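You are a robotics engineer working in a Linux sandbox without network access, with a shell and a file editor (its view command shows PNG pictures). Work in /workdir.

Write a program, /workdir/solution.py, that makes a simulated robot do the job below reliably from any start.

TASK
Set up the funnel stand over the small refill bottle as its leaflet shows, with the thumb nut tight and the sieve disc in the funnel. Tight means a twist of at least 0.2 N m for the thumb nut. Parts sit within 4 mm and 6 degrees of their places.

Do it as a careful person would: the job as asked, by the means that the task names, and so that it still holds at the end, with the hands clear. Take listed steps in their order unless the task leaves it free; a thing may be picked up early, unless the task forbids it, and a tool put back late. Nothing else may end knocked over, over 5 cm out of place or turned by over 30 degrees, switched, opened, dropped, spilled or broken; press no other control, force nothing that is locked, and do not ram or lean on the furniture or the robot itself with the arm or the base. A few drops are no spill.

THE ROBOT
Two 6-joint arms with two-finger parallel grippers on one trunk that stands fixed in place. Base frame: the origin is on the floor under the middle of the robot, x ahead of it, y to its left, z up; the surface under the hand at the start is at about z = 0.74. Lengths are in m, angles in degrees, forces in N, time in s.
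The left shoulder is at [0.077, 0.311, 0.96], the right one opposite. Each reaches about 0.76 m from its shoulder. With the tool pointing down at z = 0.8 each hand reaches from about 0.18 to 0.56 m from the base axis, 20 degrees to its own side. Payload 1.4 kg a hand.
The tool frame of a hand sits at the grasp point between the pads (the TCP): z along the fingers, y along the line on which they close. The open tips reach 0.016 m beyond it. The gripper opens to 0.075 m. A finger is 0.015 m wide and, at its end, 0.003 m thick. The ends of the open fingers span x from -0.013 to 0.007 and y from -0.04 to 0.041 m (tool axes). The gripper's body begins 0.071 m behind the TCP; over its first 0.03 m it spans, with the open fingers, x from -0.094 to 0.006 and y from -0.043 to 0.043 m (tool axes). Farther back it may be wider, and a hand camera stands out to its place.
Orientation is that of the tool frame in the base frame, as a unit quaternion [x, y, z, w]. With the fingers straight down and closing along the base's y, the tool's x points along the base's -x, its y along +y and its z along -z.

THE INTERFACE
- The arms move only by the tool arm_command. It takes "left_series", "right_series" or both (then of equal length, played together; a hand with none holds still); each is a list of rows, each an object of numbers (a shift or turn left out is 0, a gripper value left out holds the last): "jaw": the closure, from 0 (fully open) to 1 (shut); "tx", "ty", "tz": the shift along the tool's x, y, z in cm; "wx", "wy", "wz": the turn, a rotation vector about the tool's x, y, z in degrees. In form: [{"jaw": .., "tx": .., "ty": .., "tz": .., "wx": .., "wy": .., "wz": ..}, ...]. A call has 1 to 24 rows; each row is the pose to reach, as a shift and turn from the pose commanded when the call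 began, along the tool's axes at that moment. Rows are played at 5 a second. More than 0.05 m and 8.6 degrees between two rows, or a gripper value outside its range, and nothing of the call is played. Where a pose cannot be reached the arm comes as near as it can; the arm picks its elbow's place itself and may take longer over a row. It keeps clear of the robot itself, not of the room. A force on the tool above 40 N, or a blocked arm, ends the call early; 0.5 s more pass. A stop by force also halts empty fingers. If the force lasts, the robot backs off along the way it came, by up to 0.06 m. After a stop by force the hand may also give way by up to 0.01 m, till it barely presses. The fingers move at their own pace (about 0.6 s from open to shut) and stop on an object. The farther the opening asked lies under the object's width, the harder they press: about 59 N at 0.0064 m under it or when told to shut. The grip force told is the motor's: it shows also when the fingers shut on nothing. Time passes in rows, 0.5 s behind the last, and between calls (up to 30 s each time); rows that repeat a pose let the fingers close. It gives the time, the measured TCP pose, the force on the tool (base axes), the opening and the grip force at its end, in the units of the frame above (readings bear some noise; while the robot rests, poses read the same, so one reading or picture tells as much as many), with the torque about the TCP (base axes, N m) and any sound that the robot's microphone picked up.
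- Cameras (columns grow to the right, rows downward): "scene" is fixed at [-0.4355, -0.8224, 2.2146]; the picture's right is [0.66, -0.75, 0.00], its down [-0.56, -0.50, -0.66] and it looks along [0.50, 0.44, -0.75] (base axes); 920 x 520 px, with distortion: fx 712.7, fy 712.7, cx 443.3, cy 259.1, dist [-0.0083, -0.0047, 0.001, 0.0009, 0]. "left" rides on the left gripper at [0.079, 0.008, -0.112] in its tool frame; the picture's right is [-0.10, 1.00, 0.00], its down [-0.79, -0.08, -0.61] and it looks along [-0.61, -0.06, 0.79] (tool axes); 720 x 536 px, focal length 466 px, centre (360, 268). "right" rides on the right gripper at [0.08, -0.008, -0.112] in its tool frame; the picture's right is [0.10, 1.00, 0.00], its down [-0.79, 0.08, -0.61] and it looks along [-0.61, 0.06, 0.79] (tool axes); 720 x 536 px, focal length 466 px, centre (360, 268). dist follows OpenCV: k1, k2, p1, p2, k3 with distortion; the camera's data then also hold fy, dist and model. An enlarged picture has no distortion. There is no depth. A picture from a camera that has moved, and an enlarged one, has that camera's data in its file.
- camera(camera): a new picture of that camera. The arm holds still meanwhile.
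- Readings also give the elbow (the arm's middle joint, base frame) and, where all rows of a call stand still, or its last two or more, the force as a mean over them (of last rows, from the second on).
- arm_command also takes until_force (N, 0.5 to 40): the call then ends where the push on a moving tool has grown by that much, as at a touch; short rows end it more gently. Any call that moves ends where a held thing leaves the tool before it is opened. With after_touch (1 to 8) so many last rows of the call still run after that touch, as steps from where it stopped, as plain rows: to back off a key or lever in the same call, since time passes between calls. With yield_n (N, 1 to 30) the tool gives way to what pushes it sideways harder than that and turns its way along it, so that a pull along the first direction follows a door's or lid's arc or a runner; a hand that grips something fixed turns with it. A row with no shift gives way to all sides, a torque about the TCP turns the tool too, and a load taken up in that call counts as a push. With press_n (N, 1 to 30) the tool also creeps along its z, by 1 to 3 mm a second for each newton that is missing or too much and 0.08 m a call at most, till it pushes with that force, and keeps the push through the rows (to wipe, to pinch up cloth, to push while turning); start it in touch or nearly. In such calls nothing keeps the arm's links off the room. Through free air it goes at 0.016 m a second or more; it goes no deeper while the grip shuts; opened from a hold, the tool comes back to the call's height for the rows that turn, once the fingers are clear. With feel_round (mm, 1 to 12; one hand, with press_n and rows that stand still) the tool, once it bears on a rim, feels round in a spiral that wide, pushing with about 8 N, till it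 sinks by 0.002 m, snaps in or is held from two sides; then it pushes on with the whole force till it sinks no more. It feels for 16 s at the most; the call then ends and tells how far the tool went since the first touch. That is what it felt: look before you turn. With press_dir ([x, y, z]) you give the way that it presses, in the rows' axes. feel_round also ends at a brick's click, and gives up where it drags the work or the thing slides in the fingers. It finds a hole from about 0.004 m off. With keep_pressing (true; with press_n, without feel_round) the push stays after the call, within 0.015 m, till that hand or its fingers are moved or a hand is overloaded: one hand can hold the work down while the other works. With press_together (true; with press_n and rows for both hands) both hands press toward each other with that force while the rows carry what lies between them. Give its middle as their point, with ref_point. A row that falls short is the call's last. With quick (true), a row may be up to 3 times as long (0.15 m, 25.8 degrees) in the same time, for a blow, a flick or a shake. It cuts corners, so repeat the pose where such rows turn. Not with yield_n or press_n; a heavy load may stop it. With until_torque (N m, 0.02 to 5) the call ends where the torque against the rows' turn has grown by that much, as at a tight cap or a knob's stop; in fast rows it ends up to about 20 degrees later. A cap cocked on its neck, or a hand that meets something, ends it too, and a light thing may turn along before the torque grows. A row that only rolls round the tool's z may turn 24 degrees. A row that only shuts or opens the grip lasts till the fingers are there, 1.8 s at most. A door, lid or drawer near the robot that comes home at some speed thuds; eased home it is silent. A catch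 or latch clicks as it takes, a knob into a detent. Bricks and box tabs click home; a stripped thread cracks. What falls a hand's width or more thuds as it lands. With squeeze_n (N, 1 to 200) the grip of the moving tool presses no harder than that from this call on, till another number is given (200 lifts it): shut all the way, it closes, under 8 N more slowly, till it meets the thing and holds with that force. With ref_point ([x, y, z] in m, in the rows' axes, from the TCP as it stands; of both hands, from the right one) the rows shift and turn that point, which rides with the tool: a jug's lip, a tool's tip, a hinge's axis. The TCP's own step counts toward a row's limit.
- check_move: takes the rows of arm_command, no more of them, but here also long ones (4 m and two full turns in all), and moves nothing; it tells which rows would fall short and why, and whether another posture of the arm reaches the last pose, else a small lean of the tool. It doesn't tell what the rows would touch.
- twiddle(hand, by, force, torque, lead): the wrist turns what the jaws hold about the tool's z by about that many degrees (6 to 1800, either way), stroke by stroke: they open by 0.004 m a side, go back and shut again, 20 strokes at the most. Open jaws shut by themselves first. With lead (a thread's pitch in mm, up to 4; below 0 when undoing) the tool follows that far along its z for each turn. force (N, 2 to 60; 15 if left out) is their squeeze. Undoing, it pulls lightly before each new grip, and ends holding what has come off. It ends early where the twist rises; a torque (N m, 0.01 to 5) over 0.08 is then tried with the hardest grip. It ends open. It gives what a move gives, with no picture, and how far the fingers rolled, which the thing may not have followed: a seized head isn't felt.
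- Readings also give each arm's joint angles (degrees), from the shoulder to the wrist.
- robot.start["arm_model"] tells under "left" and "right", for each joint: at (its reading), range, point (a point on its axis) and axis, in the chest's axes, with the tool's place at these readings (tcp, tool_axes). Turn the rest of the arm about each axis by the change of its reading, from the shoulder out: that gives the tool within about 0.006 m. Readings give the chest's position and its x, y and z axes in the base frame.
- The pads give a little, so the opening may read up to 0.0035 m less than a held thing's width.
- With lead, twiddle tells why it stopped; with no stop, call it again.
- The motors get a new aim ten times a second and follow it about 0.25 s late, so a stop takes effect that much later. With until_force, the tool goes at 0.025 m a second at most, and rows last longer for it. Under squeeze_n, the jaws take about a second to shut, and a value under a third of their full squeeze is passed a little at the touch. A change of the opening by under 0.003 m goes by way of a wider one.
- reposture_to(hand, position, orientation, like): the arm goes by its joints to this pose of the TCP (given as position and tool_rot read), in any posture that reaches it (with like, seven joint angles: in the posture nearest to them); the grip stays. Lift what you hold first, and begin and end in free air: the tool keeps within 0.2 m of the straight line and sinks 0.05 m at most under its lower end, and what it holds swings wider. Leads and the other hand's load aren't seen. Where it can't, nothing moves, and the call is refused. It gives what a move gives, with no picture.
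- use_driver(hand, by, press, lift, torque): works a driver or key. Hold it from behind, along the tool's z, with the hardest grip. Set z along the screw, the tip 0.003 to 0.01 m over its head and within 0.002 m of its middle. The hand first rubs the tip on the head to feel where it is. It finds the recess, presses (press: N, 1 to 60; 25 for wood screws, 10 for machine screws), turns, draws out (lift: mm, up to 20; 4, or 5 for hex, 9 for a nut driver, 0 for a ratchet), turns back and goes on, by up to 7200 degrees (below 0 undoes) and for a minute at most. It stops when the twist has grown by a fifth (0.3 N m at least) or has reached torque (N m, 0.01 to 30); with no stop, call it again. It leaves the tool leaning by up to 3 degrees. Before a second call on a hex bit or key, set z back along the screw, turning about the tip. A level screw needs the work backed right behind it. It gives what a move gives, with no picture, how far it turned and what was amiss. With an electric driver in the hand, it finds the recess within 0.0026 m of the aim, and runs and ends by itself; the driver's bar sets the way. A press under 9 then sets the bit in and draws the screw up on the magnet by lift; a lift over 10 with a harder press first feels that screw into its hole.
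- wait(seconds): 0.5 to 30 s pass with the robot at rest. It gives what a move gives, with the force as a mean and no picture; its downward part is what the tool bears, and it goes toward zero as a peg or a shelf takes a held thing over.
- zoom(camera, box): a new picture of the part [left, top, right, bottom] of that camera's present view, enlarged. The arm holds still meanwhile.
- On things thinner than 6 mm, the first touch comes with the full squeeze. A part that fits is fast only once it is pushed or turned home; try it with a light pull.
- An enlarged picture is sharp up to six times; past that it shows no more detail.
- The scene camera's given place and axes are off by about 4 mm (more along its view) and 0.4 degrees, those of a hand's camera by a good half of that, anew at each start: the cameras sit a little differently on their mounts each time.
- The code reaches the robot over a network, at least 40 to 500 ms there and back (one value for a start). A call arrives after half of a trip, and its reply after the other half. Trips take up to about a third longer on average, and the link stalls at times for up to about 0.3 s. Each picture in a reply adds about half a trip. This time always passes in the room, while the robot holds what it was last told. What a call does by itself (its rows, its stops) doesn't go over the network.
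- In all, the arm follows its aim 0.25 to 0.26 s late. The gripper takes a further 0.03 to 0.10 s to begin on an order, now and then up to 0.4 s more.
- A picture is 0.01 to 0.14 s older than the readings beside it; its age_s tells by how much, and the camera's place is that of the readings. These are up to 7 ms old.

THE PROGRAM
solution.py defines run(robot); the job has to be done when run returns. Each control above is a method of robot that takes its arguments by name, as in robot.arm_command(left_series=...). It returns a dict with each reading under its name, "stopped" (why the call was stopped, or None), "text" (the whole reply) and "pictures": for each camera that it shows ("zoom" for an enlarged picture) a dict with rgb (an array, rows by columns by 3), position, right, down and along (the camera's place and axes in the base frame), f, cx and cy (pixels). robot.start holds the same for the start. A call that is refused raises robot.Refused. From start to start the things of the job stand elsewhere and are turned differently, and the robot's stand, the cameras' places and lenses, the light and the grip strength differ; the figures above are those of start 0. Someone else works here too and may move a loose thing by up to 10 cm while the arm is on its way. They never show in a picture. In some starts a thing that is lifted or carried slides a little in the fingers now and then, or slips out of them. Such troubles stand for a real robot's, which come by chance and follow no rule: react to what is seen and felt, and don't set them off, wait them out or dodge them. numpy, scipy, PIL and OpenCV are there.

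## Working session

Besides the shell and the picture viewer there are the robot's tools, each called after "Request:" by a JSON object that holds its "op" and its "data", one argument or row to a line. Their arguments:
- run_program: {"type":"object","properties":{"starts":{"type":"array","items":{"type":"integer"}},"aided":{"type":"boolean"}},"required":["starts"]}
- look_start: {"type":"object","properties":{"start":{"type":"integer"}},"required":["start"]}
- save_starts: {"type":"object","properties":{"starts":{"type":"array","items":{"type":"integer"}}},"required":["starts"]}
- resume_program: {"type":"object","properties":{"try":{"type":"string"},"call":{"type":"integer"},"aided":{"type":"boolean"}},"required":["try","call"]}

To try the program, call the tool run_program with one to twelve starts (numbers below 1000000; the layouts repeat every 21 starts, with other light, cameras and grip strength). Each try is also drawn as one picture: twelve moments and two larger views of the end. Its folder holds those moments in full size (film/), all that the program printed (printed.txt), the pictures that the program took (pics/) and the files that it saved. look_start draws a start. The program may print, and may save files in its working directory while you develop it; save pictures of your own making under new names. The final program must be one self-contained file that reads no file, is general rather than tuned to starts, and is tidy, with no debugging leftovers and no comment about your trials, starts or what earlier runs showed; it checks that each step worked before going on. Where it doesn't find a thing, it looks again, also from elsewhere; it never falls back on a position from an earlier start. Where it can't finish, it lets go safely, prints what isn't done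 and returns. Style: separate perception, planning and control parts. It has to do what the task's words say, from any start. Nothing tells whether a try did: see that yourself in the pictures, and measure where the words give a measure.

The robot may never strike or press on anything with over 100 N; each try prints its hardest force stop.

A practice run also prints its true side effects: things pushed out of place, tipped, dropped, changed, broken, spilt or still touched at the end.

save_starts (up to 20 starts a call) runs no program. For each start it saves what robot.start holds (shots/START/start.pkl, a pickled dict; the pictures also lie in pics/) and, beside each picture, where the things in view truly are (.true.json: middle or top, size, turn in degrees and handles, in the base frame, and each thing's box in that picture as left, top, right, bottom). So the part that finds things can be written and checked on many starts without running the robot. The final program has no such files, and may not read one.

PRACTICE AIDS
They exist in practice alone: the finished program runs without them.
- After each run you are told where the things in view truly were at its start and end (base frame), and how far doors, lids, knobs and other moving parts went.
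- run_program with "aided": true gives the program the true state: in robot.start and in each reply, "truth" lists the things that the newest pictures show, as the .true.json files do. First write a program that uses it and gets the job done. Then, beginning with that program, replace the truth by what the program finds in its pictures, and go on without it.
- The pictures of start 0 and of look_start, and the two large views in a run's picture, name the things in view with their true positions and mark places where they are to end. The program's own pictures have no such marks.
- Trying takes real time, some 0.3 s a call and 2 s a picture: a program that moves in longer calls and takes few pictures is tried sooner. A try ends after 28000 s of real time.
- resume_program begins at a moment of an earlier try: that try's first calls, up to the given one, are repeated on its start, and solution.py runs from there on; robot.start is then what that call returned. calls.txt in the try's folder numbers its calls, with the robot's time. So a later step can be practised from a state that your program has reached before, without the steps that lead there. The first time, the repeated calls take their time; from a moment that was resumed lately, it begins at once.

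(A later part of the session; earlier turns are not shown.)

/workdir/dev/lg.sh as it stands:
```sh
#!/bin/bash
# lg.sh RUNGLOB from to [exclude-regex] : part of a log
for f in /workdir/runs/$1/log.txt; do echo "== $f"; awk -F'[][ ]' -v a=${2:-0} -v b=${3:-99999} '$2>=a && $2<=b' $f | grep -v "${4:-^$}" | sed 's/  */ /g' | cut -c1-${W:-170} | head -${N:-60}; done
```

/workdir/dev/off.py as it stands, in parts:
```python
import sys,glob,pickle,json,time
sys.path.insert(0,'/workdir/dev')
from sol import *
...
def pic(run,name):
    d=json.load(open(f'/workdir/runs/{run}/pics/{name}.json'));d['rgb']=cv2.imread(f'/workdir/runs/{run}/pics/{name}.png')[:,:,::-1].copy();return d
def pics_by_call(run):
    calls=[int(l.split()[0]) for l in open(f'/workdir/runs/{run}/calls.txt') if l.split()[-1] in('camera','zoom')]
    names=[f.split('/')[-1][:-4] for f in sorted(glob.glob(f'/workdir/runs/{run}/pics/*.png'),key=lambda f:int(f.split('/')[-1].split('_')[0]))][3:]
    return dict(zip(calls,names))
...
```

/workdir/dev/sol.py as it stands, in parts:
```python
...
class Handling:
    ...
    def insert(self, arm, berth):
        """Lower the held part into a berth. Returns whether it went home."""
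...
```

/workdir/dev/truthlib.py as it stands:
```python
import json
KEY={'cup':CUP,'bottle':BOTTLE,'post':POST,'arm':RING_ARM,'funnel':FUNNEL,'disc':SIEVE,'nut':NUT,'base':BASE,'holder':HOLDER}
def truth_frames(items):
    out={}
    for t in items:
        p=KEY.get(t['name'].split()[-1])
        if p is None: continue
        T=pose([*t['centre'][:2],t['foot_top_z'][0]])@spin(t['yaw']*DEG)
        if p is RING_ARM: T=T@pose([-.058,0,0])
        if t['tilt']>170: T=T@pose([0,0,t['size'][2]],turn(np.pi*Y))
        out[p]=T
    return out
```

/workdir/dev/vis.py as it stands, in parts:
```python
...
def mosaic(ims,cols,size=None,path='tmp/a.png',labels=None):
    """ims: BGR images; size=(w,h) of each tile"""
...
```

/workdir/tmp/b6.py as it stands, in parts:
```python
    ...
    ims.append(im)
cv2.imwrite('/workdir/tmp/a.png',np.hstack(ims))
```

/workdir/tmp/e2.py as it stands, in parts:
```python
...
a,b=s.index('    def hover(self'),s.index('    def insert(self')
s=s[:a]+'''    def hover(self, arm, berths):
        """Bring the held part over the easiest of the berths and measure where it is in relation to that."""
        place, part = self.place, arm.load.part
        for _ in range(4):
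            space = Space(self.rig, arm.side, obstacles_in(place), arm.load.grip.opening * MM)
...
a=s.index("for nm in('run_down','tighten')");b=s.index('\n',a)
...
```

Request:
{"op": "run_program", "data": {
  "starts": [100,101,102,103,104,105,106,107,108,109,110,111],
  "aided": true
}}

```text
start 100: the program ran to its end; ended at 1365 s after 610 calls; force stops 0; side effects: none; picture: runs/036_start100/film.png
truly, at the start (base frame, m): drip cup middle [0.517, -0.199, 0.749], turned 113.0 degrees; small refill bottle middle [0.526, -0.052, 0.802], turned 111.0 degrees; square post middle [0.49, 0.365, 0.849], turned -119.0 degrees; ring arm middle [0.364, 0.289, 0.746], turned 110.0 degrees; small orange funnel middle [0.368, 0.218, 0.779], turned -51.0 degrees; sieve disc middle [0.393, -0.116, 0.755], turned 172.0 degrees; thumb nut middle [0.364, 0.127, 0.747], turned -66.0 degrees; funnel stand base middle [0.52, 0.1, 0.774], turned -90.0 degrees; funnel holder middle [0.514, 0.409, 0.78], turned -119.0 degrees
truly, at the end (base frame, m): drip cup middle [0.521, 0.064, 0.767], turned -158.0 degrees; small refill bottle middle [0.522, 0.064, 0.823], turned 154.0 degrees; square post middle [0.52, 0.159, 0.853], turned 180.0 degrees; ring arm middle [0.521, 0.101, 0.926], turned -89.0 degrees; small orange funnel middle [0.522, 0.064, 0.909], turned -35.0 degrees; sieve disc middle [0.522, 0.064, 0.949], turned -143.0 degrees; thumb nut middle [0.52, 0.159, 0.94], turned -29.0 degrees; funnel holder middle [0.514, 0.41, 0.78], turned -119.0 degrees
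[136] Setback: the post cannot be put there as it is held.
[258] Setback: the ring arm is no longer in the fingers.
[610] The funnel stand is set up.
calls 610 time 1365 cpu 92

start 101: the program ran to its end; ended at 1850 s after 615 calls; force stops 0; side effects: none; picture: runs/036_start101/film.png
truly, at the start (base frame, m): drip cup middle [0.568, -0.39, 0.749], turned 96.0 degrees; small refill bottle middle [0.48, -0.235, 0.802], turned -115.0 degrees; square post middle [0.536, 0.114, 0.849], turned -114.0 degrees; ring arm middle [0.393, 0.234, 0.746], turned -111.0 degrees; small orange funnel middle [0.39, 0.265, 0.779], turned 145.0 degrees; sieve disc middle [0.297, -0.334, 0.755], turned 57.0 degrees; thumb nut middle [0.374, -0.054, 0.747], turned -124.0 degrees; funnel stand base middle [0.47, -0.05, 0.774], turned -90.0 degrees; funnel holder middle [0.556, 0.16, 0.78], turned -114.0 degrees
truly, at the end (base frame, m): drip cup middle [0.568, -0.39, 0.749], turned 96.0 degrees; small refill bottle middle [0.48, -0.235, 0.802], turned -115.0 degrees; square post middle [0.536, 0.114, 0.849], turned -114.0 degrees; ring arm middle [0.393, 0.234, 0.746], turned -111.0 degrees; small orange funnel middle [0.39, 0.265, 0.779], turned 145.0 degrees; sieve disc middle [0.297, -0.334, 0.755], turned 57.0 degrees
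[50] Setback: the right camera did not show the base well.
[97] Setback: the right camera did not show the base well.
[131] Setback: the stand's base was not found.
[171] Setback: the right camera did not show the base well.
[218] Setback: the right camera did not show the base well.
[262] Setback: the right camera did not show the base well.
[307] Setback: the right camera did not show the base well.
[353] Setback: the right camera did not show the base well.
[399] Setback: the right camera did not show the base well.
[446] Setback: the right camera did not show the base well.
[486] Setback: the stand's base was not found.
[531] Setback: the right camera did not show the base well.
[567] Setback: the stand's base was not found.
[613] Setback: the right camera did not show the base well.
[615] Not in place: drip cup, bottle, post, ring arm, thumb nut, funnel, sieve disc.
calls 615 time 1850 cpu 84

start 102: the program ran to its end; ended at 1059 s after 557 calls; force stops 0; side effects: none; picture: runs/036_start102/film.png
truly, at the start (base frame, m): drip cup middle [0.306, -0.076, 0.749], turned -132.0 degrees; small refill bottle middle [0.269, -0.25, 0.802], turned -116.0 degrees; square post middle [0.532, 0.162, 0.849], turned -81.0 degrees; ring arm middle [0.287, 0.068, 0.746], turned 132.0 degrees; small orange funnel middle [0.309, 0.204, 0.779], turned 0.0 degrees; sieve disc middle [0.455, -0.369, 0.755], turned 41.0 degrees; thumb nut middle [0.584, 0.087, 0.747], turned -103.0 degrees; funnel holder middle [0.524, 0.211, 0.78], turned -81.0 degrees; funnel stand base middle [0.47, -0.05, 0.774], turned -90.0 degrees
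truly, at the end (base frame, m): drip cup middle [0.47, -0.084, 0.767], turned 131.0 degrees; small refill bottle middle [0.47, -0.084, 0.823], turned -38.0 degrees; square post middle [0.47, 0.009, 0.853], turned -90.0 degrees; ring arm middle [0.471, -0.049, 0.926], turned -89.0 degrees; small orange funnel middle [0.472, -0.085, 0.909], turned -60.0 degrees; sieve disc middle [0.471, -0.084, 0.949], turned 160.0 degrees; thumb nut middle [0.47, 0.009, 0.94], turned -178.0 degrees; funnel holder middle [0.524, 0.211, 0.78], turned -81.0 degrees
[56] Setback: the drip cup is not where it was.
[61] Setback: the drip cup is not where it was.
[557] The funnel stand is set up.
calls 557 time 1058 cpu 80

start 103: the program ran to its end; ended at 945 s after 504 calls; force stops 0; side effects: none; picture: runs/036_start103/film.png
truly, at the start (base frame, m): drip cup middle [0.406, 0.113, 0.749], turned -76.0 degrees; small refill bottle middle [0.364, -0.181, 0.802], turned -175.0 degrees; square post middle [0.539, 0.119, 0.849], turned -107.0 degrees; ring arm middle [0.285, 0.169, 0.746], turned 127.0 degrees; small orange funnel middle [0.391, 0.249, 0.779], turned -50.0 degrees; sieve disc middle [0.527, -0.363, 0.755], turned 111.0 degrees; thumb nut middle [0.234, -0.074, 0.747], turned -88.0 degrees; funnel holder middle [0.553, 0.167, 0.78], turned -107.0 degrees; funnel stand base middle [0.47, -0.05, 0.774], turned -90.0 degrees
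truly, at the end (base frame, m): drip cup middle [0.47, -0.084, 0.767], turned -151.0 degrees; small refill bottle middle [0.471, -0.084, 0.823], turned -115.0 degrees; square post middle [0.47, 0.009, 0.853], turned -90.0 degrees; ring arm middle [0.469, -0.049, 0.926], turned -91.0 degrees; small orange funnel middle [0.47, -0.085, 0.909], turned -139.0 degrees; sieve disc middle [0.47, -0.084, 0.949], turned -160.0 degrees; thumb nut middle [0.47, 0.009, 0.94], turned -5.0 degrees
[504] The funnel stand is set up.
calls 504 time 944 cpu 74

start 104: the program ran to its end; ended at 983 s after 508 calls; force stops 0; side effects: none; picture: runs/036_start104/film.png
truly, at the start (base frame, m): drip cup middle [0.414, -0.21, 0.749], turned -23.0 degrees; small refill bottle middle [0.547, -0.246, 0.802], turned 73.0 degrees; square post middle [0.564, 0.147, 0.849], turned -82.0 degrees; ring arm middle [0.387, 0.224, 0.746], turned 54.0 degrees; small orange funnel middle [0.571, 0.326, 0.779], turned -146.0 degrees; sieve disc middle [0.236, -0.217, 0.755], turned -174.0 degrees; thumb nut middle [0.363, 0.017, 0.747], turned 9.0 degrees; funnel stand base middle [0.47, -0.05, 0.774], turned -90.0 degrees; funnel holder middle [0.556, 0.197, 0.78], turned -82.0 degrees
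truly, at the end (base frame, m): drip cup middle [0.47, -0.084, 0.767], turned 35.0 degrees; small refill bottle middle [0.471, -0.084, 0.823], turned 102.0 degrees; square post middle [0.47, 0.009, 0.853], turned -90.0 degrees; ring arm middle [0.471, -0.049, 0.926], turned -89.0 degrees; small orange funnel middle [0.472, -0.085, 0.909], turned 123.0 degrees; sieve disc middle [0.471, -0.085, 0.949], turned 110.0 degrees; thumb nut middle [0.47, 0.009, 0.94], turned -84.0 degrees
[508] The funnel stand is set up.
calls 508 time 983 cpu 72

start 105: the program ran to its end; ended at 1025 s after 515 calls; force stops 0; side effects: none; picture: runs/036_start105/film.png
truly, at the start (base frame, m): drip cup middle [0.567, -0.464, 0.749], turned -38.0 degrees; small refill bottle middle [0.524, -0.285, 0.802], turned 33.0 degrees; square post middle [0.573, 0.097, 0.849], turned -66.0 degrees; ring arm middle [0.319, 0.047, 0.746], turned -179.0 degrees; small orange funnel middle [0.433, 0.21, 0.779], turned -97.0 degrees; sieve disc middle [0.292, -0.236, 0.755], turned -166.0 degrees; thumb nut middle [0.37, 0.231, 0.747], turned -61.0 degrees
truly, at the end (base frame, m): drip cup middle [0.52, -0.134, 0.767], turned 39.0 degrees; small refill bottle middle [0.521, -0.134, 0.823], turned 62.0 degrees; square post middle [0.52, -0.041, 0.853], turned -90.0 degrees; ring arm middle [0.521, -0.099, 0.926], turned -90.0 degrees; small orange funnel middle [0.521, -0.135, 0.909], turned 173.0 degrees; sieve disc middle [0.521, -0.135, 0.949], turned -74.0 degrees; thumb nut middle [0.52, -0.041, 0.94], turned -132.0 degrees
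[463] Setback: the sieve disc is not where it was.
[515] The funnel stand is set up.
calls 515 time 1025 cpu 85

start 106: the program ran to its end; ended at 1087 s after 529 calls; force stops 0; side effects: none; picture: runs/036_start106/film.png
truly, at the start (base frame, m): drip cup middle [0.292, 0.0, 0.749], turned 112.0 degrees; small refill bottle middle [0.27, -0.125, 0.802], turned 117.0 degrees; square post middle [0.512, 0.251, 0.849], turned -83.0 degrees; ring arm middle [0.294, 0.173, 0.746], turned -111.0 degrees; small orange funnel middle [0.364, 0.249, 0.779], turned 73.0 degrees; sieve disc middle [0.406, -0.206, 0.755], turned -53.0 degrees; thumb nut middle [0.597, 0.166, 0.747], turned -99.0 degrees; funnel stand base middle [0.47, 0.0, 0.774], turned -90.0 degrees; funnel holder middle [0.506, 0.3, 0.78], turned -83.0 degrees
truly, at the end (base frame, m): drip cup middle [0.47, -0.035, 0.767], turned -173.0 degrees; small refill bottle middle [0.471, -0.034, 0.823], turned 42.0 degrees; square post middle [0.47, 0.059, 0.853], turned -90.0 degrees; ring arm middle [0.471, 0.001, 0.926], turned -90.0 degrees; small orange funnel middle [0.471, -0.036, 0.909], turned 45.0 degrees; sieve disc middle [0.471, -0.035, 0.949], turned 22.0 degrees; thumb nut middle [0.47, 0.059, 0.94], turned -155.0 degrees; funnel holder middle [0.506, 0.3, 0.78], turned -83.0 degrees
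[529] The funnel stand is set up.
calls 529 time 1087 cpu 74

start 107: the program ran to its end; ended at 1181 s after 554 calls; force stops 0; side effects: none; picture: runs/036_start107/film.png
truly, at the start (base frame, m): drip cup middle [0.393, -0.144, 0.749], turned -53.0 degrees; small refill bottle middle [0.349, -0.263, 0.802], turned 73.0 degrees; square post middle [0.53, 0.082, 0.849], turned -70.0 degrees; ring arm middle [0.324, 0.032, 0.746], turned 125.0 degrees; small orange funnel middle [0.535, 0.296, 0.779], turned -61.0 degrees; sieve disc middle [0.542, -0.33, 0.755], turned -127.0 degrees; thumb nut middle [0.372, 0.227, 0.747], turned 24.0 degrees; funnel holder middle [0.513, 0.129, 0.78], turned -70.0 degrees; funnel stand base middle [0.52, -0.1, 0.774], turned -90.0 degrees
truly, at the end (base frame, m): drip cup middle [0.521, -0.135, 0.767], turned -112.0 degrees; small refill bottle middle [0.522, -0.135, 0.823], turned 148.0 degrees; square post middle [0.52, -0.041, 0.853], turned -90.0 degrees; ring arm middle [0.52, -0.099, 0.926], turned -90.0 degrees; small orange funnel middle [0.519, -0.135, 0.909], turned -150.0 degrees; sieve disc middle [0.518, -0.135, 0.949], turned -67.0 degrees; thumb nut middle [0.52, -0.041, 0.94], turned -46.0 degrees
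[554] The funnel stand is set up.
calls 554 time 1181 cpu 83

start 108: the program ran to its end; ended at 1357 s after 579 calls; force stops 0; side effects: none; picture: runs/036_start108/film.png
truly, at the start (base frame, m): drip cup middle [0.403, -0.156, 0.749], turned 159.0 degrees; small refill bottle middle [0.427, -0.366, 0.802], turned 73.0 degrees; square post middle [0.628, 0.014, 0.849], turned -93.0 degrees; ring arm middle [0.496, 0.077, 0.746], turned 79.0 degrees; small orange funnel middle [0.518, 0.21, 0.779], turned -115.0 degrees; sieve disc middle [0.508, -0.342, 0.755], turned 70.0 degrees; thumb nut middle [0.591, -0.379, 0.747], turned -56.0 degrees
truly, at the end (base frame, m): drip cup middle [0.569, -0.235, 0.767], turned 85.0 degrees; small refill bottle middle [0.569, -0.234, 0.823], turned 147.0 degrees; square post middle [0.57, -0.141, 0.853], turned -90.0 degrees; ring arm middle [0.57, -0.199, 0.926], turned -90.0 degrees; small orange funnel middle [0.57, -0.235, 0.909], turned -172.0 degrees; sieve disc middle [0.57, -0.234, 0.949], turned 8.0 degrees; thumb nut middle [0.57, -0.141, 0.94], turned -40.0 degrees
[579] The funnel stand is set up.
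calls 579 time 1356 cpu 150

start 109: the program ran to its end; ended at 972 s after 508 calls; force stops 0; side effects: none; picture: runs/036_start109/film.png
truly, at the start (base frame, m): drip cup middle [0.311, -0.179, 0.749], turned 148.0 degrees; small refill bottle middle [0.205, -0.448, 0.802], turned 176.0 degrees; square post middle [0.655, 0.021, 0.849], turned -155.0 degrees; ring arm middle [0.403, 0.004, 0.746], turned -144.0 degrees; small orange funnel middle [0.465, 0.054, 0.779], turned -84.0 degrees; sieve disc middle [0.424, -0.298, 0.755], turned -3.0 degrees; thumb nut middle [0.616, -0.18, 0.747], turned 38.0 degrees; funnel stand base middle [0.509, -0.156, 0.774], turned -135.0 degrees; funnel stand leaflet middle [0.722, -0.323, 0.873], turned -134.0 degrees; funnel holder middle [0.7, 0.042, 0.78], turned -155.0 degrees
truly, at the end (base frame, m): drip cup middle [0.485, -0.18, 0.767], turned 88.0 degrees; small refill bottle middle [0.485, -0.179, 0.823], turned -154.0 degrees; square post middle [0.551, -0.113, 0.853], turned 135.0 degrees; ring arm middle [0.51, -0.155, 0.926], turned -135.0 degrees; small orange funnel middle [0.485, -0.181, 0.909], turned -68.0 degrees; sieve disc middle [0.484, -0.18, 0.949], turned -63.0 degrees; thumb nut middle [0.551, -0.114, 0.94], turned -27.0 degrees
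[508] The funnel stand is set up.
calls 508 time 972 cpu 76

start 110: the program ran to its end; ended at 1005 s after 520 calls; force stops 0; side effects: none; picture: runs/036_start110/film.png
truly, at the start (base frame, m): drip cup middle [0.413, -0.241, 0.749], turned -73.0 degrees; small refill bottle middle [0.327, -0.138, 0.802], turned -178.0 degrees; square post middle [0.593, 0.15, 0.849], turned -71.0 degrees; ring arm middle [0.35, 0.149, 0.746], turned -104.0 degrees; small orange funnel middle [0.637, -0.127, 0.779], turned 148.0 degrees; sieve disc middle [0.523, -0.405, 0.755], turned 180.0 degrees; thumb nut middle [0.379, -0.008, 0.747], turned 145.0 degrees; funnel stand base middle [0.52, -0.1, 0.774], turned -90.0 degrees; funnel holder middle [0.576, 0.197, 0.78], turned -71.0 degrees
truly, at the end (base frame, m): drip cup middle [0.52, -0.135, 0.767], turned -14.0 degrees; small refill bottle middle [0.52, -0.136, 0.823], turned 113.0 degrees; square post middle [0.52, -0.041, 0.853], turned -90.0 degrees; ring arm middle [0.52, -0.099, 0.926], turned -91.0 degrees; small orange funnel middle [0.519, -0.135, 0.909], turned 167.0 degrees; sieve disc middle [0.52, -0.135, 0.949], turned -91.0 degrees; thumb nut middle [0.52, -0.041, 0.94], turned -176.0 degrees
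[420] Setback: the funnel is not where it was.
[520] The funnel stand is set up.
calls 520 time 1005 cpu 106

start 111: the program ran to its end; ended at 1134 s after 607 calls; force stops 0; side effects: none; picture: runs/036_start111/film.png
truly, at the start (base frame, m): drip cup middle [0.477, -0.298, 0.749], turned 65.0 degrees; small refill bottle middle [0.367, -0.161, 0.802], turned 109.0 degrees; square post middle [0.67, 0.131, 0.849], turned -53.0 degrees; ring arm middle [0.487, 0.244, 0.746], turned 105.0 degrees; small orange funnel middle [0.45, 0.288, 0.791], turned 28.0 degrees; sieve disc middle [0.63, -0.248, 0.755], turned -23.0 degrees; thumb nut middle [0.506, 0.101, 0.747], turned 28.0 degrees
truly, at the end (base frame, m): drip cup middle [0.569, -0.085, 0.767], turned 153.0 degrees; small refill bottle middle [0.57, -0.085, 0.823], turned 16.0 degrees; square post middle [0.57, 0.009, 0.853], turned 0.0 degrees; ring arm middle [0.57, -0.049, 0.926], turned -90.0 degrees; small orange funnel middle [0.57, -0.085, 0.909], turned -93.0 degrees; sieve disc middle [0.57, -0.085, 0.949], turned 7.0 degrees; thumb nut middle [0.57, 0.009, 0.94], turned -71.0 degrees
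[488] Setback: the thumb nut is no longer in the fingers.
[607] The funnel stand is set up.
calls 607 time 1134 cpu 86
```

```bash
cd /workdir; N=40 W=150 dev/lg.sh 036_start101 0 100 "MOVE cpu" | tr '\n' ';' | cut -c1-2200; echo; cat > tmp/s1.py <<'E'
import sys;sys.path.insert(0,'/workdir/dev')
from off import *
run=sys.argv[1];m=pics_by_call(run);ims=[]
for c in [c for c in m if int(sys.argv[2])<=c<=int(sys.argv[3])][:20]:
    im=np.ascontiguousarray(pic(run,m[c])['rgb'][:,:,::-1]);cv2.putText(im,f'{c} {m[c]}',(5,40),0,1.2,(0,0,255),3);ims.append(im)
mosaic(ims,5,(380,280),'/workdir/tmp/a.png')
E
python3 tmp/s1.py 036_start101 0 52
```

```text
== /workdir/runs/036_start101/log.txt;[27 84s] base scene True 0.59/0.87;[27 84s] base left False 0.37/0.61;[27 84s] base left False 0.37/0.61;[27 84s] base left False 0.73/0.93;[27 84s] base left False 0.38/0.70;[27 84s] base right False 0.74/1.00;[27 84s] base right False 0.74/1.00;[27 84s] base right False 0.74/1.00;[27 84s] base right False 0.57/0.42;[30 94s] base right False 0.70/0.98;[33 104s] base right False 0.75/0.82;[36 114s] base right False 0.79/0.98;[39 124s] base right False 0.46/0.83;[42 136s] base right False 0.74/1.00;[46 150s] base right False 0.77/0.84;[50 167s] base right False 0.77/0.95;[50 167s] PRINT Setback: the right camera did not show the base well.;[75 238s] base scene True 0.59/0.83;[75 238s] base left False 0.76/1.00;[75 238s] base left False 0.76/1.00;[75 238s] base left False 0.76/1.00;[75 238s] base right False 0.27/0.40;[75 238s] base right False 0.27/0.40;[75 238s] base right False 0.72/0.94;[75 238s] base right False 0.39/0.64;[75 238s] base right False 0.39/0.64;[78 248s] base right False 0.71/1.00;[81 259s] base right False 0.77/0.97;[84 267s] base right False 0.74/0.79;[88 281s] base right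 False 0.78/1.00;[91 292s] base right False 0.45/0.93;[95 305s] base right False 0.80/0.98;[97 310s] base right False 0.74/1.00;[97 310s] PRINT Setback: the right camera did not show the base well.;
```

View /workdir/tmp/a.png

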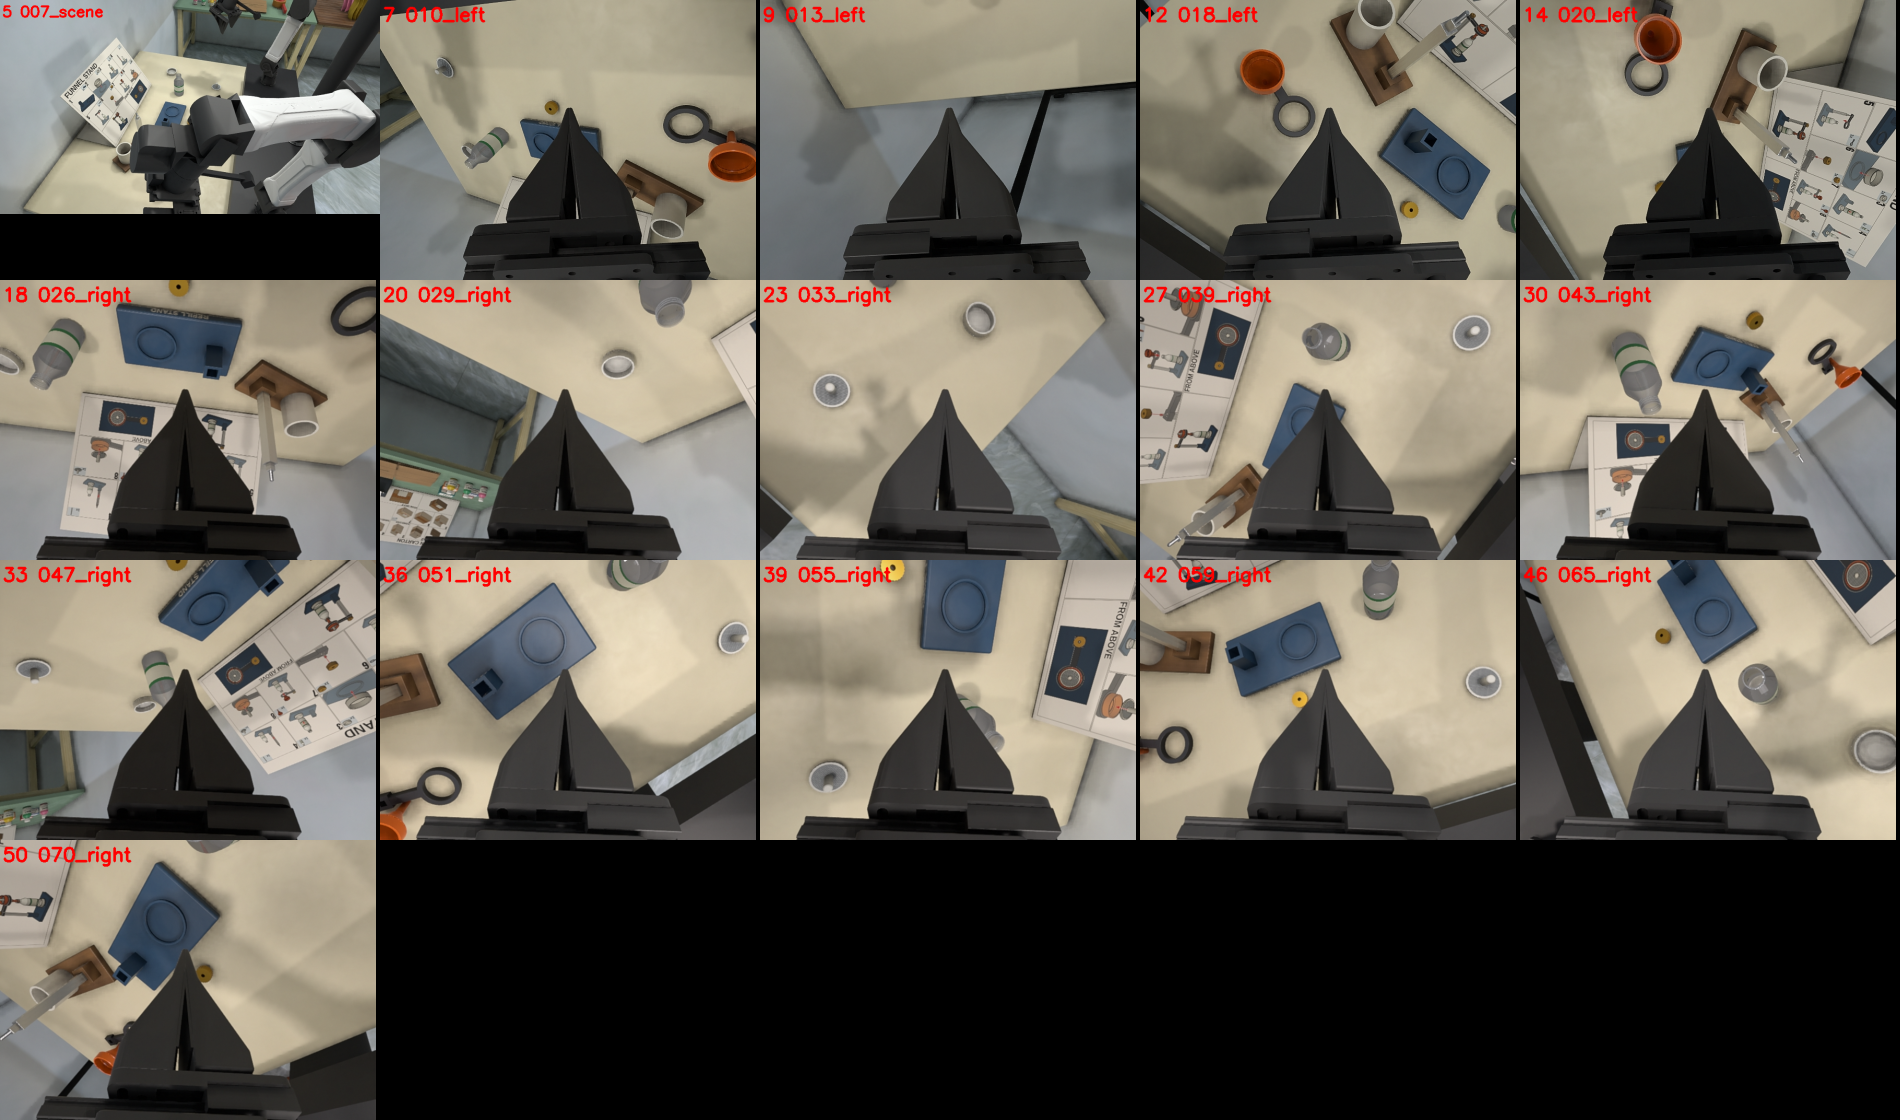

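```bash
cd /workdir; wc -l dev/src/*; cat dev/src/35_rig.py; sed -n 1,140p dev/src/40_workplace.py
```

```text
   247 dev/src/10_geometry.py
   295 dev/src/20_parts.py
   210 dev/src/30_vision.py
   146 dev/src/32_finding.py
   118 dev/src/35_rig.py
   227 dev/src/40_workplace.py
   137 dev/src/50_planning.py
    86 dev/src/52_looks.py
   175 dev/src/55_transfers.py
   123 dev/src/60_control.py
   123 dev/src/65_contact.py
   311 dev/src/70_handling.py
    86 dev/src/80_job.py
  2284 total


# ======================================================================================
# Perception: where the hands and cameras truly are
# ======================================================================================

def read_tool(reply, side):
    return pose(reply[side + "_position"], Rotation.from_quat(reply[side + "_tool_rot"]).as_matrix())


class Rig:
    """The errors of the readings, estimated from views of the stand's base from many sides.

    Each camera has 24 numbers: joint zeros, joint give under weight, the pose of the arm's foot
    and that of the camera on its mount. The scene camera uses only the last six.
    """

    def __init__(self, start):
        views = {name: View(name, picture) for name, picture in start["pictures"].items()}
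        self.mounts = {side: inv(read_tool(start, side)) @ views[side].told for side in SIDES}
        self.errors = {name: np.zeros(24) for name in views}
        spread = np.r_[np.array([0.7, 0.7, 0.7, 3.5, 3.5, 4.0, 0.01, 0.05, 0.12, 0.6, 1.0, 2.0]) * DEG,
                       np.array([10, 10, 6]) * MM, np.array([0.4, 0.7, 0.3]) * DEG, [2.5 * MM] * 3, [0.25 * DEG] * 3]
        self.priors = {name: np.diag(spread ** -2) for name in views}
        self.priors["scene"][18:, 18:] = belief([4, 4, 8], 0.4)
        self.guesses = {name: np.zeros(24) for name in views}
        self.base, self.sightings = None, []
        for side in SIDES:
            self.use_fingers(side, views[side], read_tool(start, side), start[side + "_grip_width"])

    def foot(self, side):
        return nudged(pose(shoulder(side)), self.errors[side][12:18]) @ pose(-shoulder(side))

    def joint_errors(self, side, joints):
        return self.errors[side][:6] + self.errors[side][6:12] * weight_torques(*chain(side, joints))

    def true_tool(self, side, reading):
        joints = joints_for(side, reading)
        bent = chain(side, joints + self.joint_errors(side, joints))[2]
        return self.foot(side) @ bent @ inv(chain(side, joints)[2]) @ reading

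    def joints(self, side, tool):
        """The joint readings at which the tool truly has this pose."""
        joints = joints_for(side, inv(self.foot(side)) @ tool)
        return joints - self.joint_errors(side, joints - self.errors[side][:6])

    def links(self, side, joints):
        """The true joint points, axes and tool pose at these readings."""
        points, axes, tool = chain(side, joints + self.joint_errors(side, joints))
        foot = self.foot(side)
        return carry(foot, points), axes @ foot[:3, :3].T, foot @ tool

    def lens(self, side):
        """The hand camera's pose in the tool's frame."""
        return self.mounts[side] @ nudged(pose(), self.errors[side][18:])

    def true_camera(self, name, told):
        if name == "scene":
            return told @ nudged(pose(), self.errors[name][18:])
        return self.true_tool(name, told @ inv(self.mounts[name])) @ self.lens(name)

    def slopes(self, name, told, point):
        """How a point that a camera sees moves with each of that camera's errors."""
        camera = self.true_camera(name, told)
        slopes = np.zeros((6, 24))
        slopes[:3, 18:21] = camera[:3, :3]
        hinges = [(slice(21, 24), camera[:3, 3], camera[:3, :3].T)]
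        if name != "scene":
            points, axes, tool = self.links(name, joints_for(name, told @ inv(self.mounts[name])))
            hinges += [(slice(0, 6), points, axes), (slice(15, 18), shoulder(name), np.eye(3))]
            slopes[:3, 12:15] = np.eye(3)
        for columns, centres, directions in hinges:
            slopes[:, columns] = np.c_[np.cross(directions, point - centres), directions].T
        if name != "scene":
            slopes[:, 6:12] = slopes[:, :6] * weight_torques(points, axes, tool)
        return slopes

    def use_fingers(self, side, view, tool, width):
        """Fix a camera's place on its hand from the fingers in its picture."""
        fingers = fit(finger_edges(width), tool, [view], belief(3, 0.3), search=0.006)
        lens = inv(fingers.frame) @ view.frame
        slopes = np.eye(6)
        slopes[:3, 3:] = np.cross(np.eye(3), -lens[:3, 3]).T
        slopes = both(fingers.frame[:3, :3]) @ slopes @ both(lens[:3, :3])
        seen = slopes.T @ loosened(fingers.information, belief(0.2, 0.1)) @ slopes
        self.priors[side][18:, 18:] += seen
        change = gap(inv(self.mounts[side]) @ lens, pose())
        self.errors[side][18:] = self.guesses[side][18:] = np.linalg.solve(self.priors[side][18:, 18:], seen @ change)

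    def use_base(self, view, found):
        """Add a fit of the base, and adjust the errors and the base's pose to all of them."""
        information = loosened(trust(BASE, view, found), belief(0.6, 0.15))
        to_camera = both(view.frame[:3, :3].T)
        self.sightings.append((view.camera, view.told, inv(view.frame) @ found.frame, to_camera @ information @ to_camera.T))
        if self.base is None:
            self.base = nearest_rest(BASE, found.frame)
        for robust in (False, True, True, True):
            self.adjust(robust)

    def adjust(self, robust):
        """One round of least squares; if robust, sightings that disagree count less."""
        columns = {name: np.arange(24) + 24 * i for i, name in enumerate(self.errors)}
        matrix, pull, on_table = np.eye(75), np.zeros(75), np.eye(6)[:, [0, 1, 5]]
        for name, prior in self.priors.items():
            matrix[np.ix_(columns[name], columns[name])] += prior
            pull[columns[name]] = prior @ (self.guesses[name] - self.errors[name])
        for name, told, relative, information in self.sightings:
            camera = self.true_camera(name, told)
            miss = gap(self.base, camera @ relative)
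            weight = both(camera[:3, :3]) @ information @ both(camera[:3, :3]).T
            weight = weight / (1 + robust * miss @ weight @ miss / 20)
            slopes = np.c_[self.slopes(name, told, (camera @ relative)[:3, 3]), -on_table]
            used = np.r_[columns[name], 72:75]
            matrix[np.ix_(used, used)] += slopes.T @ weight @ slopes
            pull[used] += slopes.T @ weight @ miss
        step = np.linalg.solve(matrix, pull)
        self.errors = {name: errors + step[columns[name]] for name, errors in self.errors.items()}
        self.base = nudged(self.base, on_table @ step[72:])


# ======================================================================================
# Perception: what stands where
# ======================================================================================

ROUGHLY = belief(30, 6)
SWINGS = 0, 10, -10, 20, -20, 32, -32       # degrees by which a held part may have turned about the pads


class Workplace:
    """What is known about the things, and the looks that keep it up to date. It moves nothing."""

    def __init__(self, robot, rig, arms):
        self.robot, self.rig, self.arms = robot, rig, arms
        self.cameras = {name: View(name, picture) for name, picture in robot.start["pictures"].items()}
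        self.loose, self.mounted, self.table_colours = {}, [], {}

    @property
    def things(self):
        """The pose of each thing that is known to be on the table or on the stand."""
        base = {} if self.rig.base is None else {BASE: self.rig.base}
        return {**base, **self.loose, **{part: self.berth(STAND_SEATS[part]).frame for part in self.mounted}}

    @property
    def missing(self):
        known = [*self.things, *(arm.load.part for arm in self.arms.values() if arm.load)]
        return [part for part in THINGS if part not in known]

    def berth(self, seat):
        root = self.loose[HOLDER] if seat.receiver is HOLDER else self.rig.base
        return Berth(root @ pose([seat.x * MM, 0, seat.z * MM]), seat)

    def berths(self, part, seats=(STAND_SEATS, HOLDER_SEATS)):
        """The part's seats, as far as what is to receive it is there."""
        ready = [BASE, *self.mounted] + [HOLDER] * (HOLDER in self.loose)
        return [self.berth(places[part]) for places in seats if part in places and places[part].receiver in ready]

    def current(self, berths):
        """These berths as things stand now, for the base or the holder may have been moved."""
        return [self.berth(berth.seat) if berth.seat.receiver else berth for berth in berths
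                if berth.seat.receiver in (None, *self.things)]

    def unmount(self, part, frame=None):
        """Count a part as loose again, by default just where it is."""
        self.loose[part] = self.things[part] if frame is None else frame
        self.mounted.remove(part)

    def whereabouts(self, part):
        """The berth that a loose part is in."""
        frame = self.loose[part]
        for berth in self.berths(part):
            offset = frame[:3, 3] - berth.frame[:3, 3]
            if norm(offset[:2]) < 0.02 and offset[2] > -0.01:
                return Berth(frame, replace(berth.seat, entry=max(0, berth.seat.entry - offset[2] / MM), stroke=0))
        return Berth(frame)

    def others(self, *but):
        return {part: frame for part, frame in self.things.items() if part not in but}

    def screens(self, *but):
        return [(part.shape, frame) for part, frame in self.others(*but).items()]

    def corrected(self, view):
        """Give a view the best known poses of its camera and of the hands."""
        view.frame = self.rig.true_camera(view.camera, view.told)
        view.screens = [(PLATFORM_SHAPE, pose([0.01, 0, 0]))]
        for side, reading, width in view.hands:
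            joints = self.rig.links(side, joints_for(side, reading))[0]
            view.screens += [(hand_shape(width), self.rig.true_tool(side, reading))]
            view.screens += [limb_shape(joints[i], joints[i + 1]) for i in (1, 2, 3)]
        return view

    def picture(self, camera, picture):
        view = View(camera, picture)
        view.hands = [(arm.side, arm.reading, arm.width) for arm in self.arms.values()]
        colour = table_colour(self.corrected(view), self.screens())
        view.table_colour = self.table_colours[camera] = self.table_colours.get(camera) if colour is None else colour
        return view

    def view(self, camera):
        return self.picture(camera, self.robot.camera(camera=camera)["pictures"][camera])

    def zoom(self, camera, point, size):
        """An enlarged view of about size metres around a point; None if that is out of the picture."""
        whole = self.cameras[camera]
        whole.frame = (self.arms[camera].tool @ self.rig.lens(camera) if camera in SIDES
                       else self.rig.true_camera(camera, whole.told))
        middle = whole.pixels(point)
        if (middle < 0).any() or (middle > whole.size).any():
            return None
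        half = whole.size * np.clip(size * whole.scale(point) / whole.size[1], 1 / 6, 1) / 2
        middle = np.clip(middle, half, whole.size - half)
        box = np.r_[middle - half, middle + half].astype(int).tolist()
        return self.picture(camera, self.robot.zoom(camera=camera, box=box)["pictures"]["zoom"])

    def sight_base(self, view):
        """Correct the readings by a view of the base. Returns whether the view shows it well."""
        guesses = [] if self.rig.base is None else [self.rig.base]
        frame = locate(BASE, [self.corrected(view)], {}, guesses, ROUGHLY)
        if frame is None:
            return False
        found = fit(BASE.shape, frame, [view], belief(10, 2))
        if found.score < 0.57 or found.share < 0.6 or not all(BASE.near(frame, known, 90, 15) for known in guesses):
            return False
        self.rig.use_base(view, found)
        return True

    def find(self, part, views, fallen=False, within=np.inf):
        """Look for a thing in views, at most so far from where it was. Returns whether they show it."""
        before = [self.loose[part]] if part in self.loose else []
        guesses = [berth.frame for berth in self.berths(part)] + before
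        frame = locate(part, views, self.others(part), guesses, fallen=fallen)
        if frame is None or any(norm(gap(frame, old)[:2]) > within for old in before):
            return False
        self.loose[part] = frame
        return True

    def find_receiver(self, part, views):
        """Look anew for the holder or the base, when a part that is to receive another is not where it was."""
        if part is HOLDER:
            if not self.find(HOLDER, views):
                del self.loose[HOLDER]
            return
        frame = locate(BASE, views, self.loose, [self.rig.base], ROUGHLY)
        if frame is not None and not BASE.near(frame, self.rig.base, 6, 2):
            self.rig.base = nearest_rest(BASE, frame)

    def audit(self, views):
        """Unmount the parts that the views show to be out of their places. Returns those that they show nowhere."""
        unseen = []
        for part in list(self.mounted):
            home, screens = self.things[part], self.screens(part)
            fits = [fit(part.shape, home, [view], belief(3, 2), screens, 0.008) for view in views]
            scores = [found.score for found in fits if found.share > 0.3]
            if scores and max(scores) < 0.48:
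                frame = locate(part, views, self.others(part), [home], fallen=True)
                if frame is None:
                    unseen.append(part)
                elif not part.near(frame, home, 12, 12):
```

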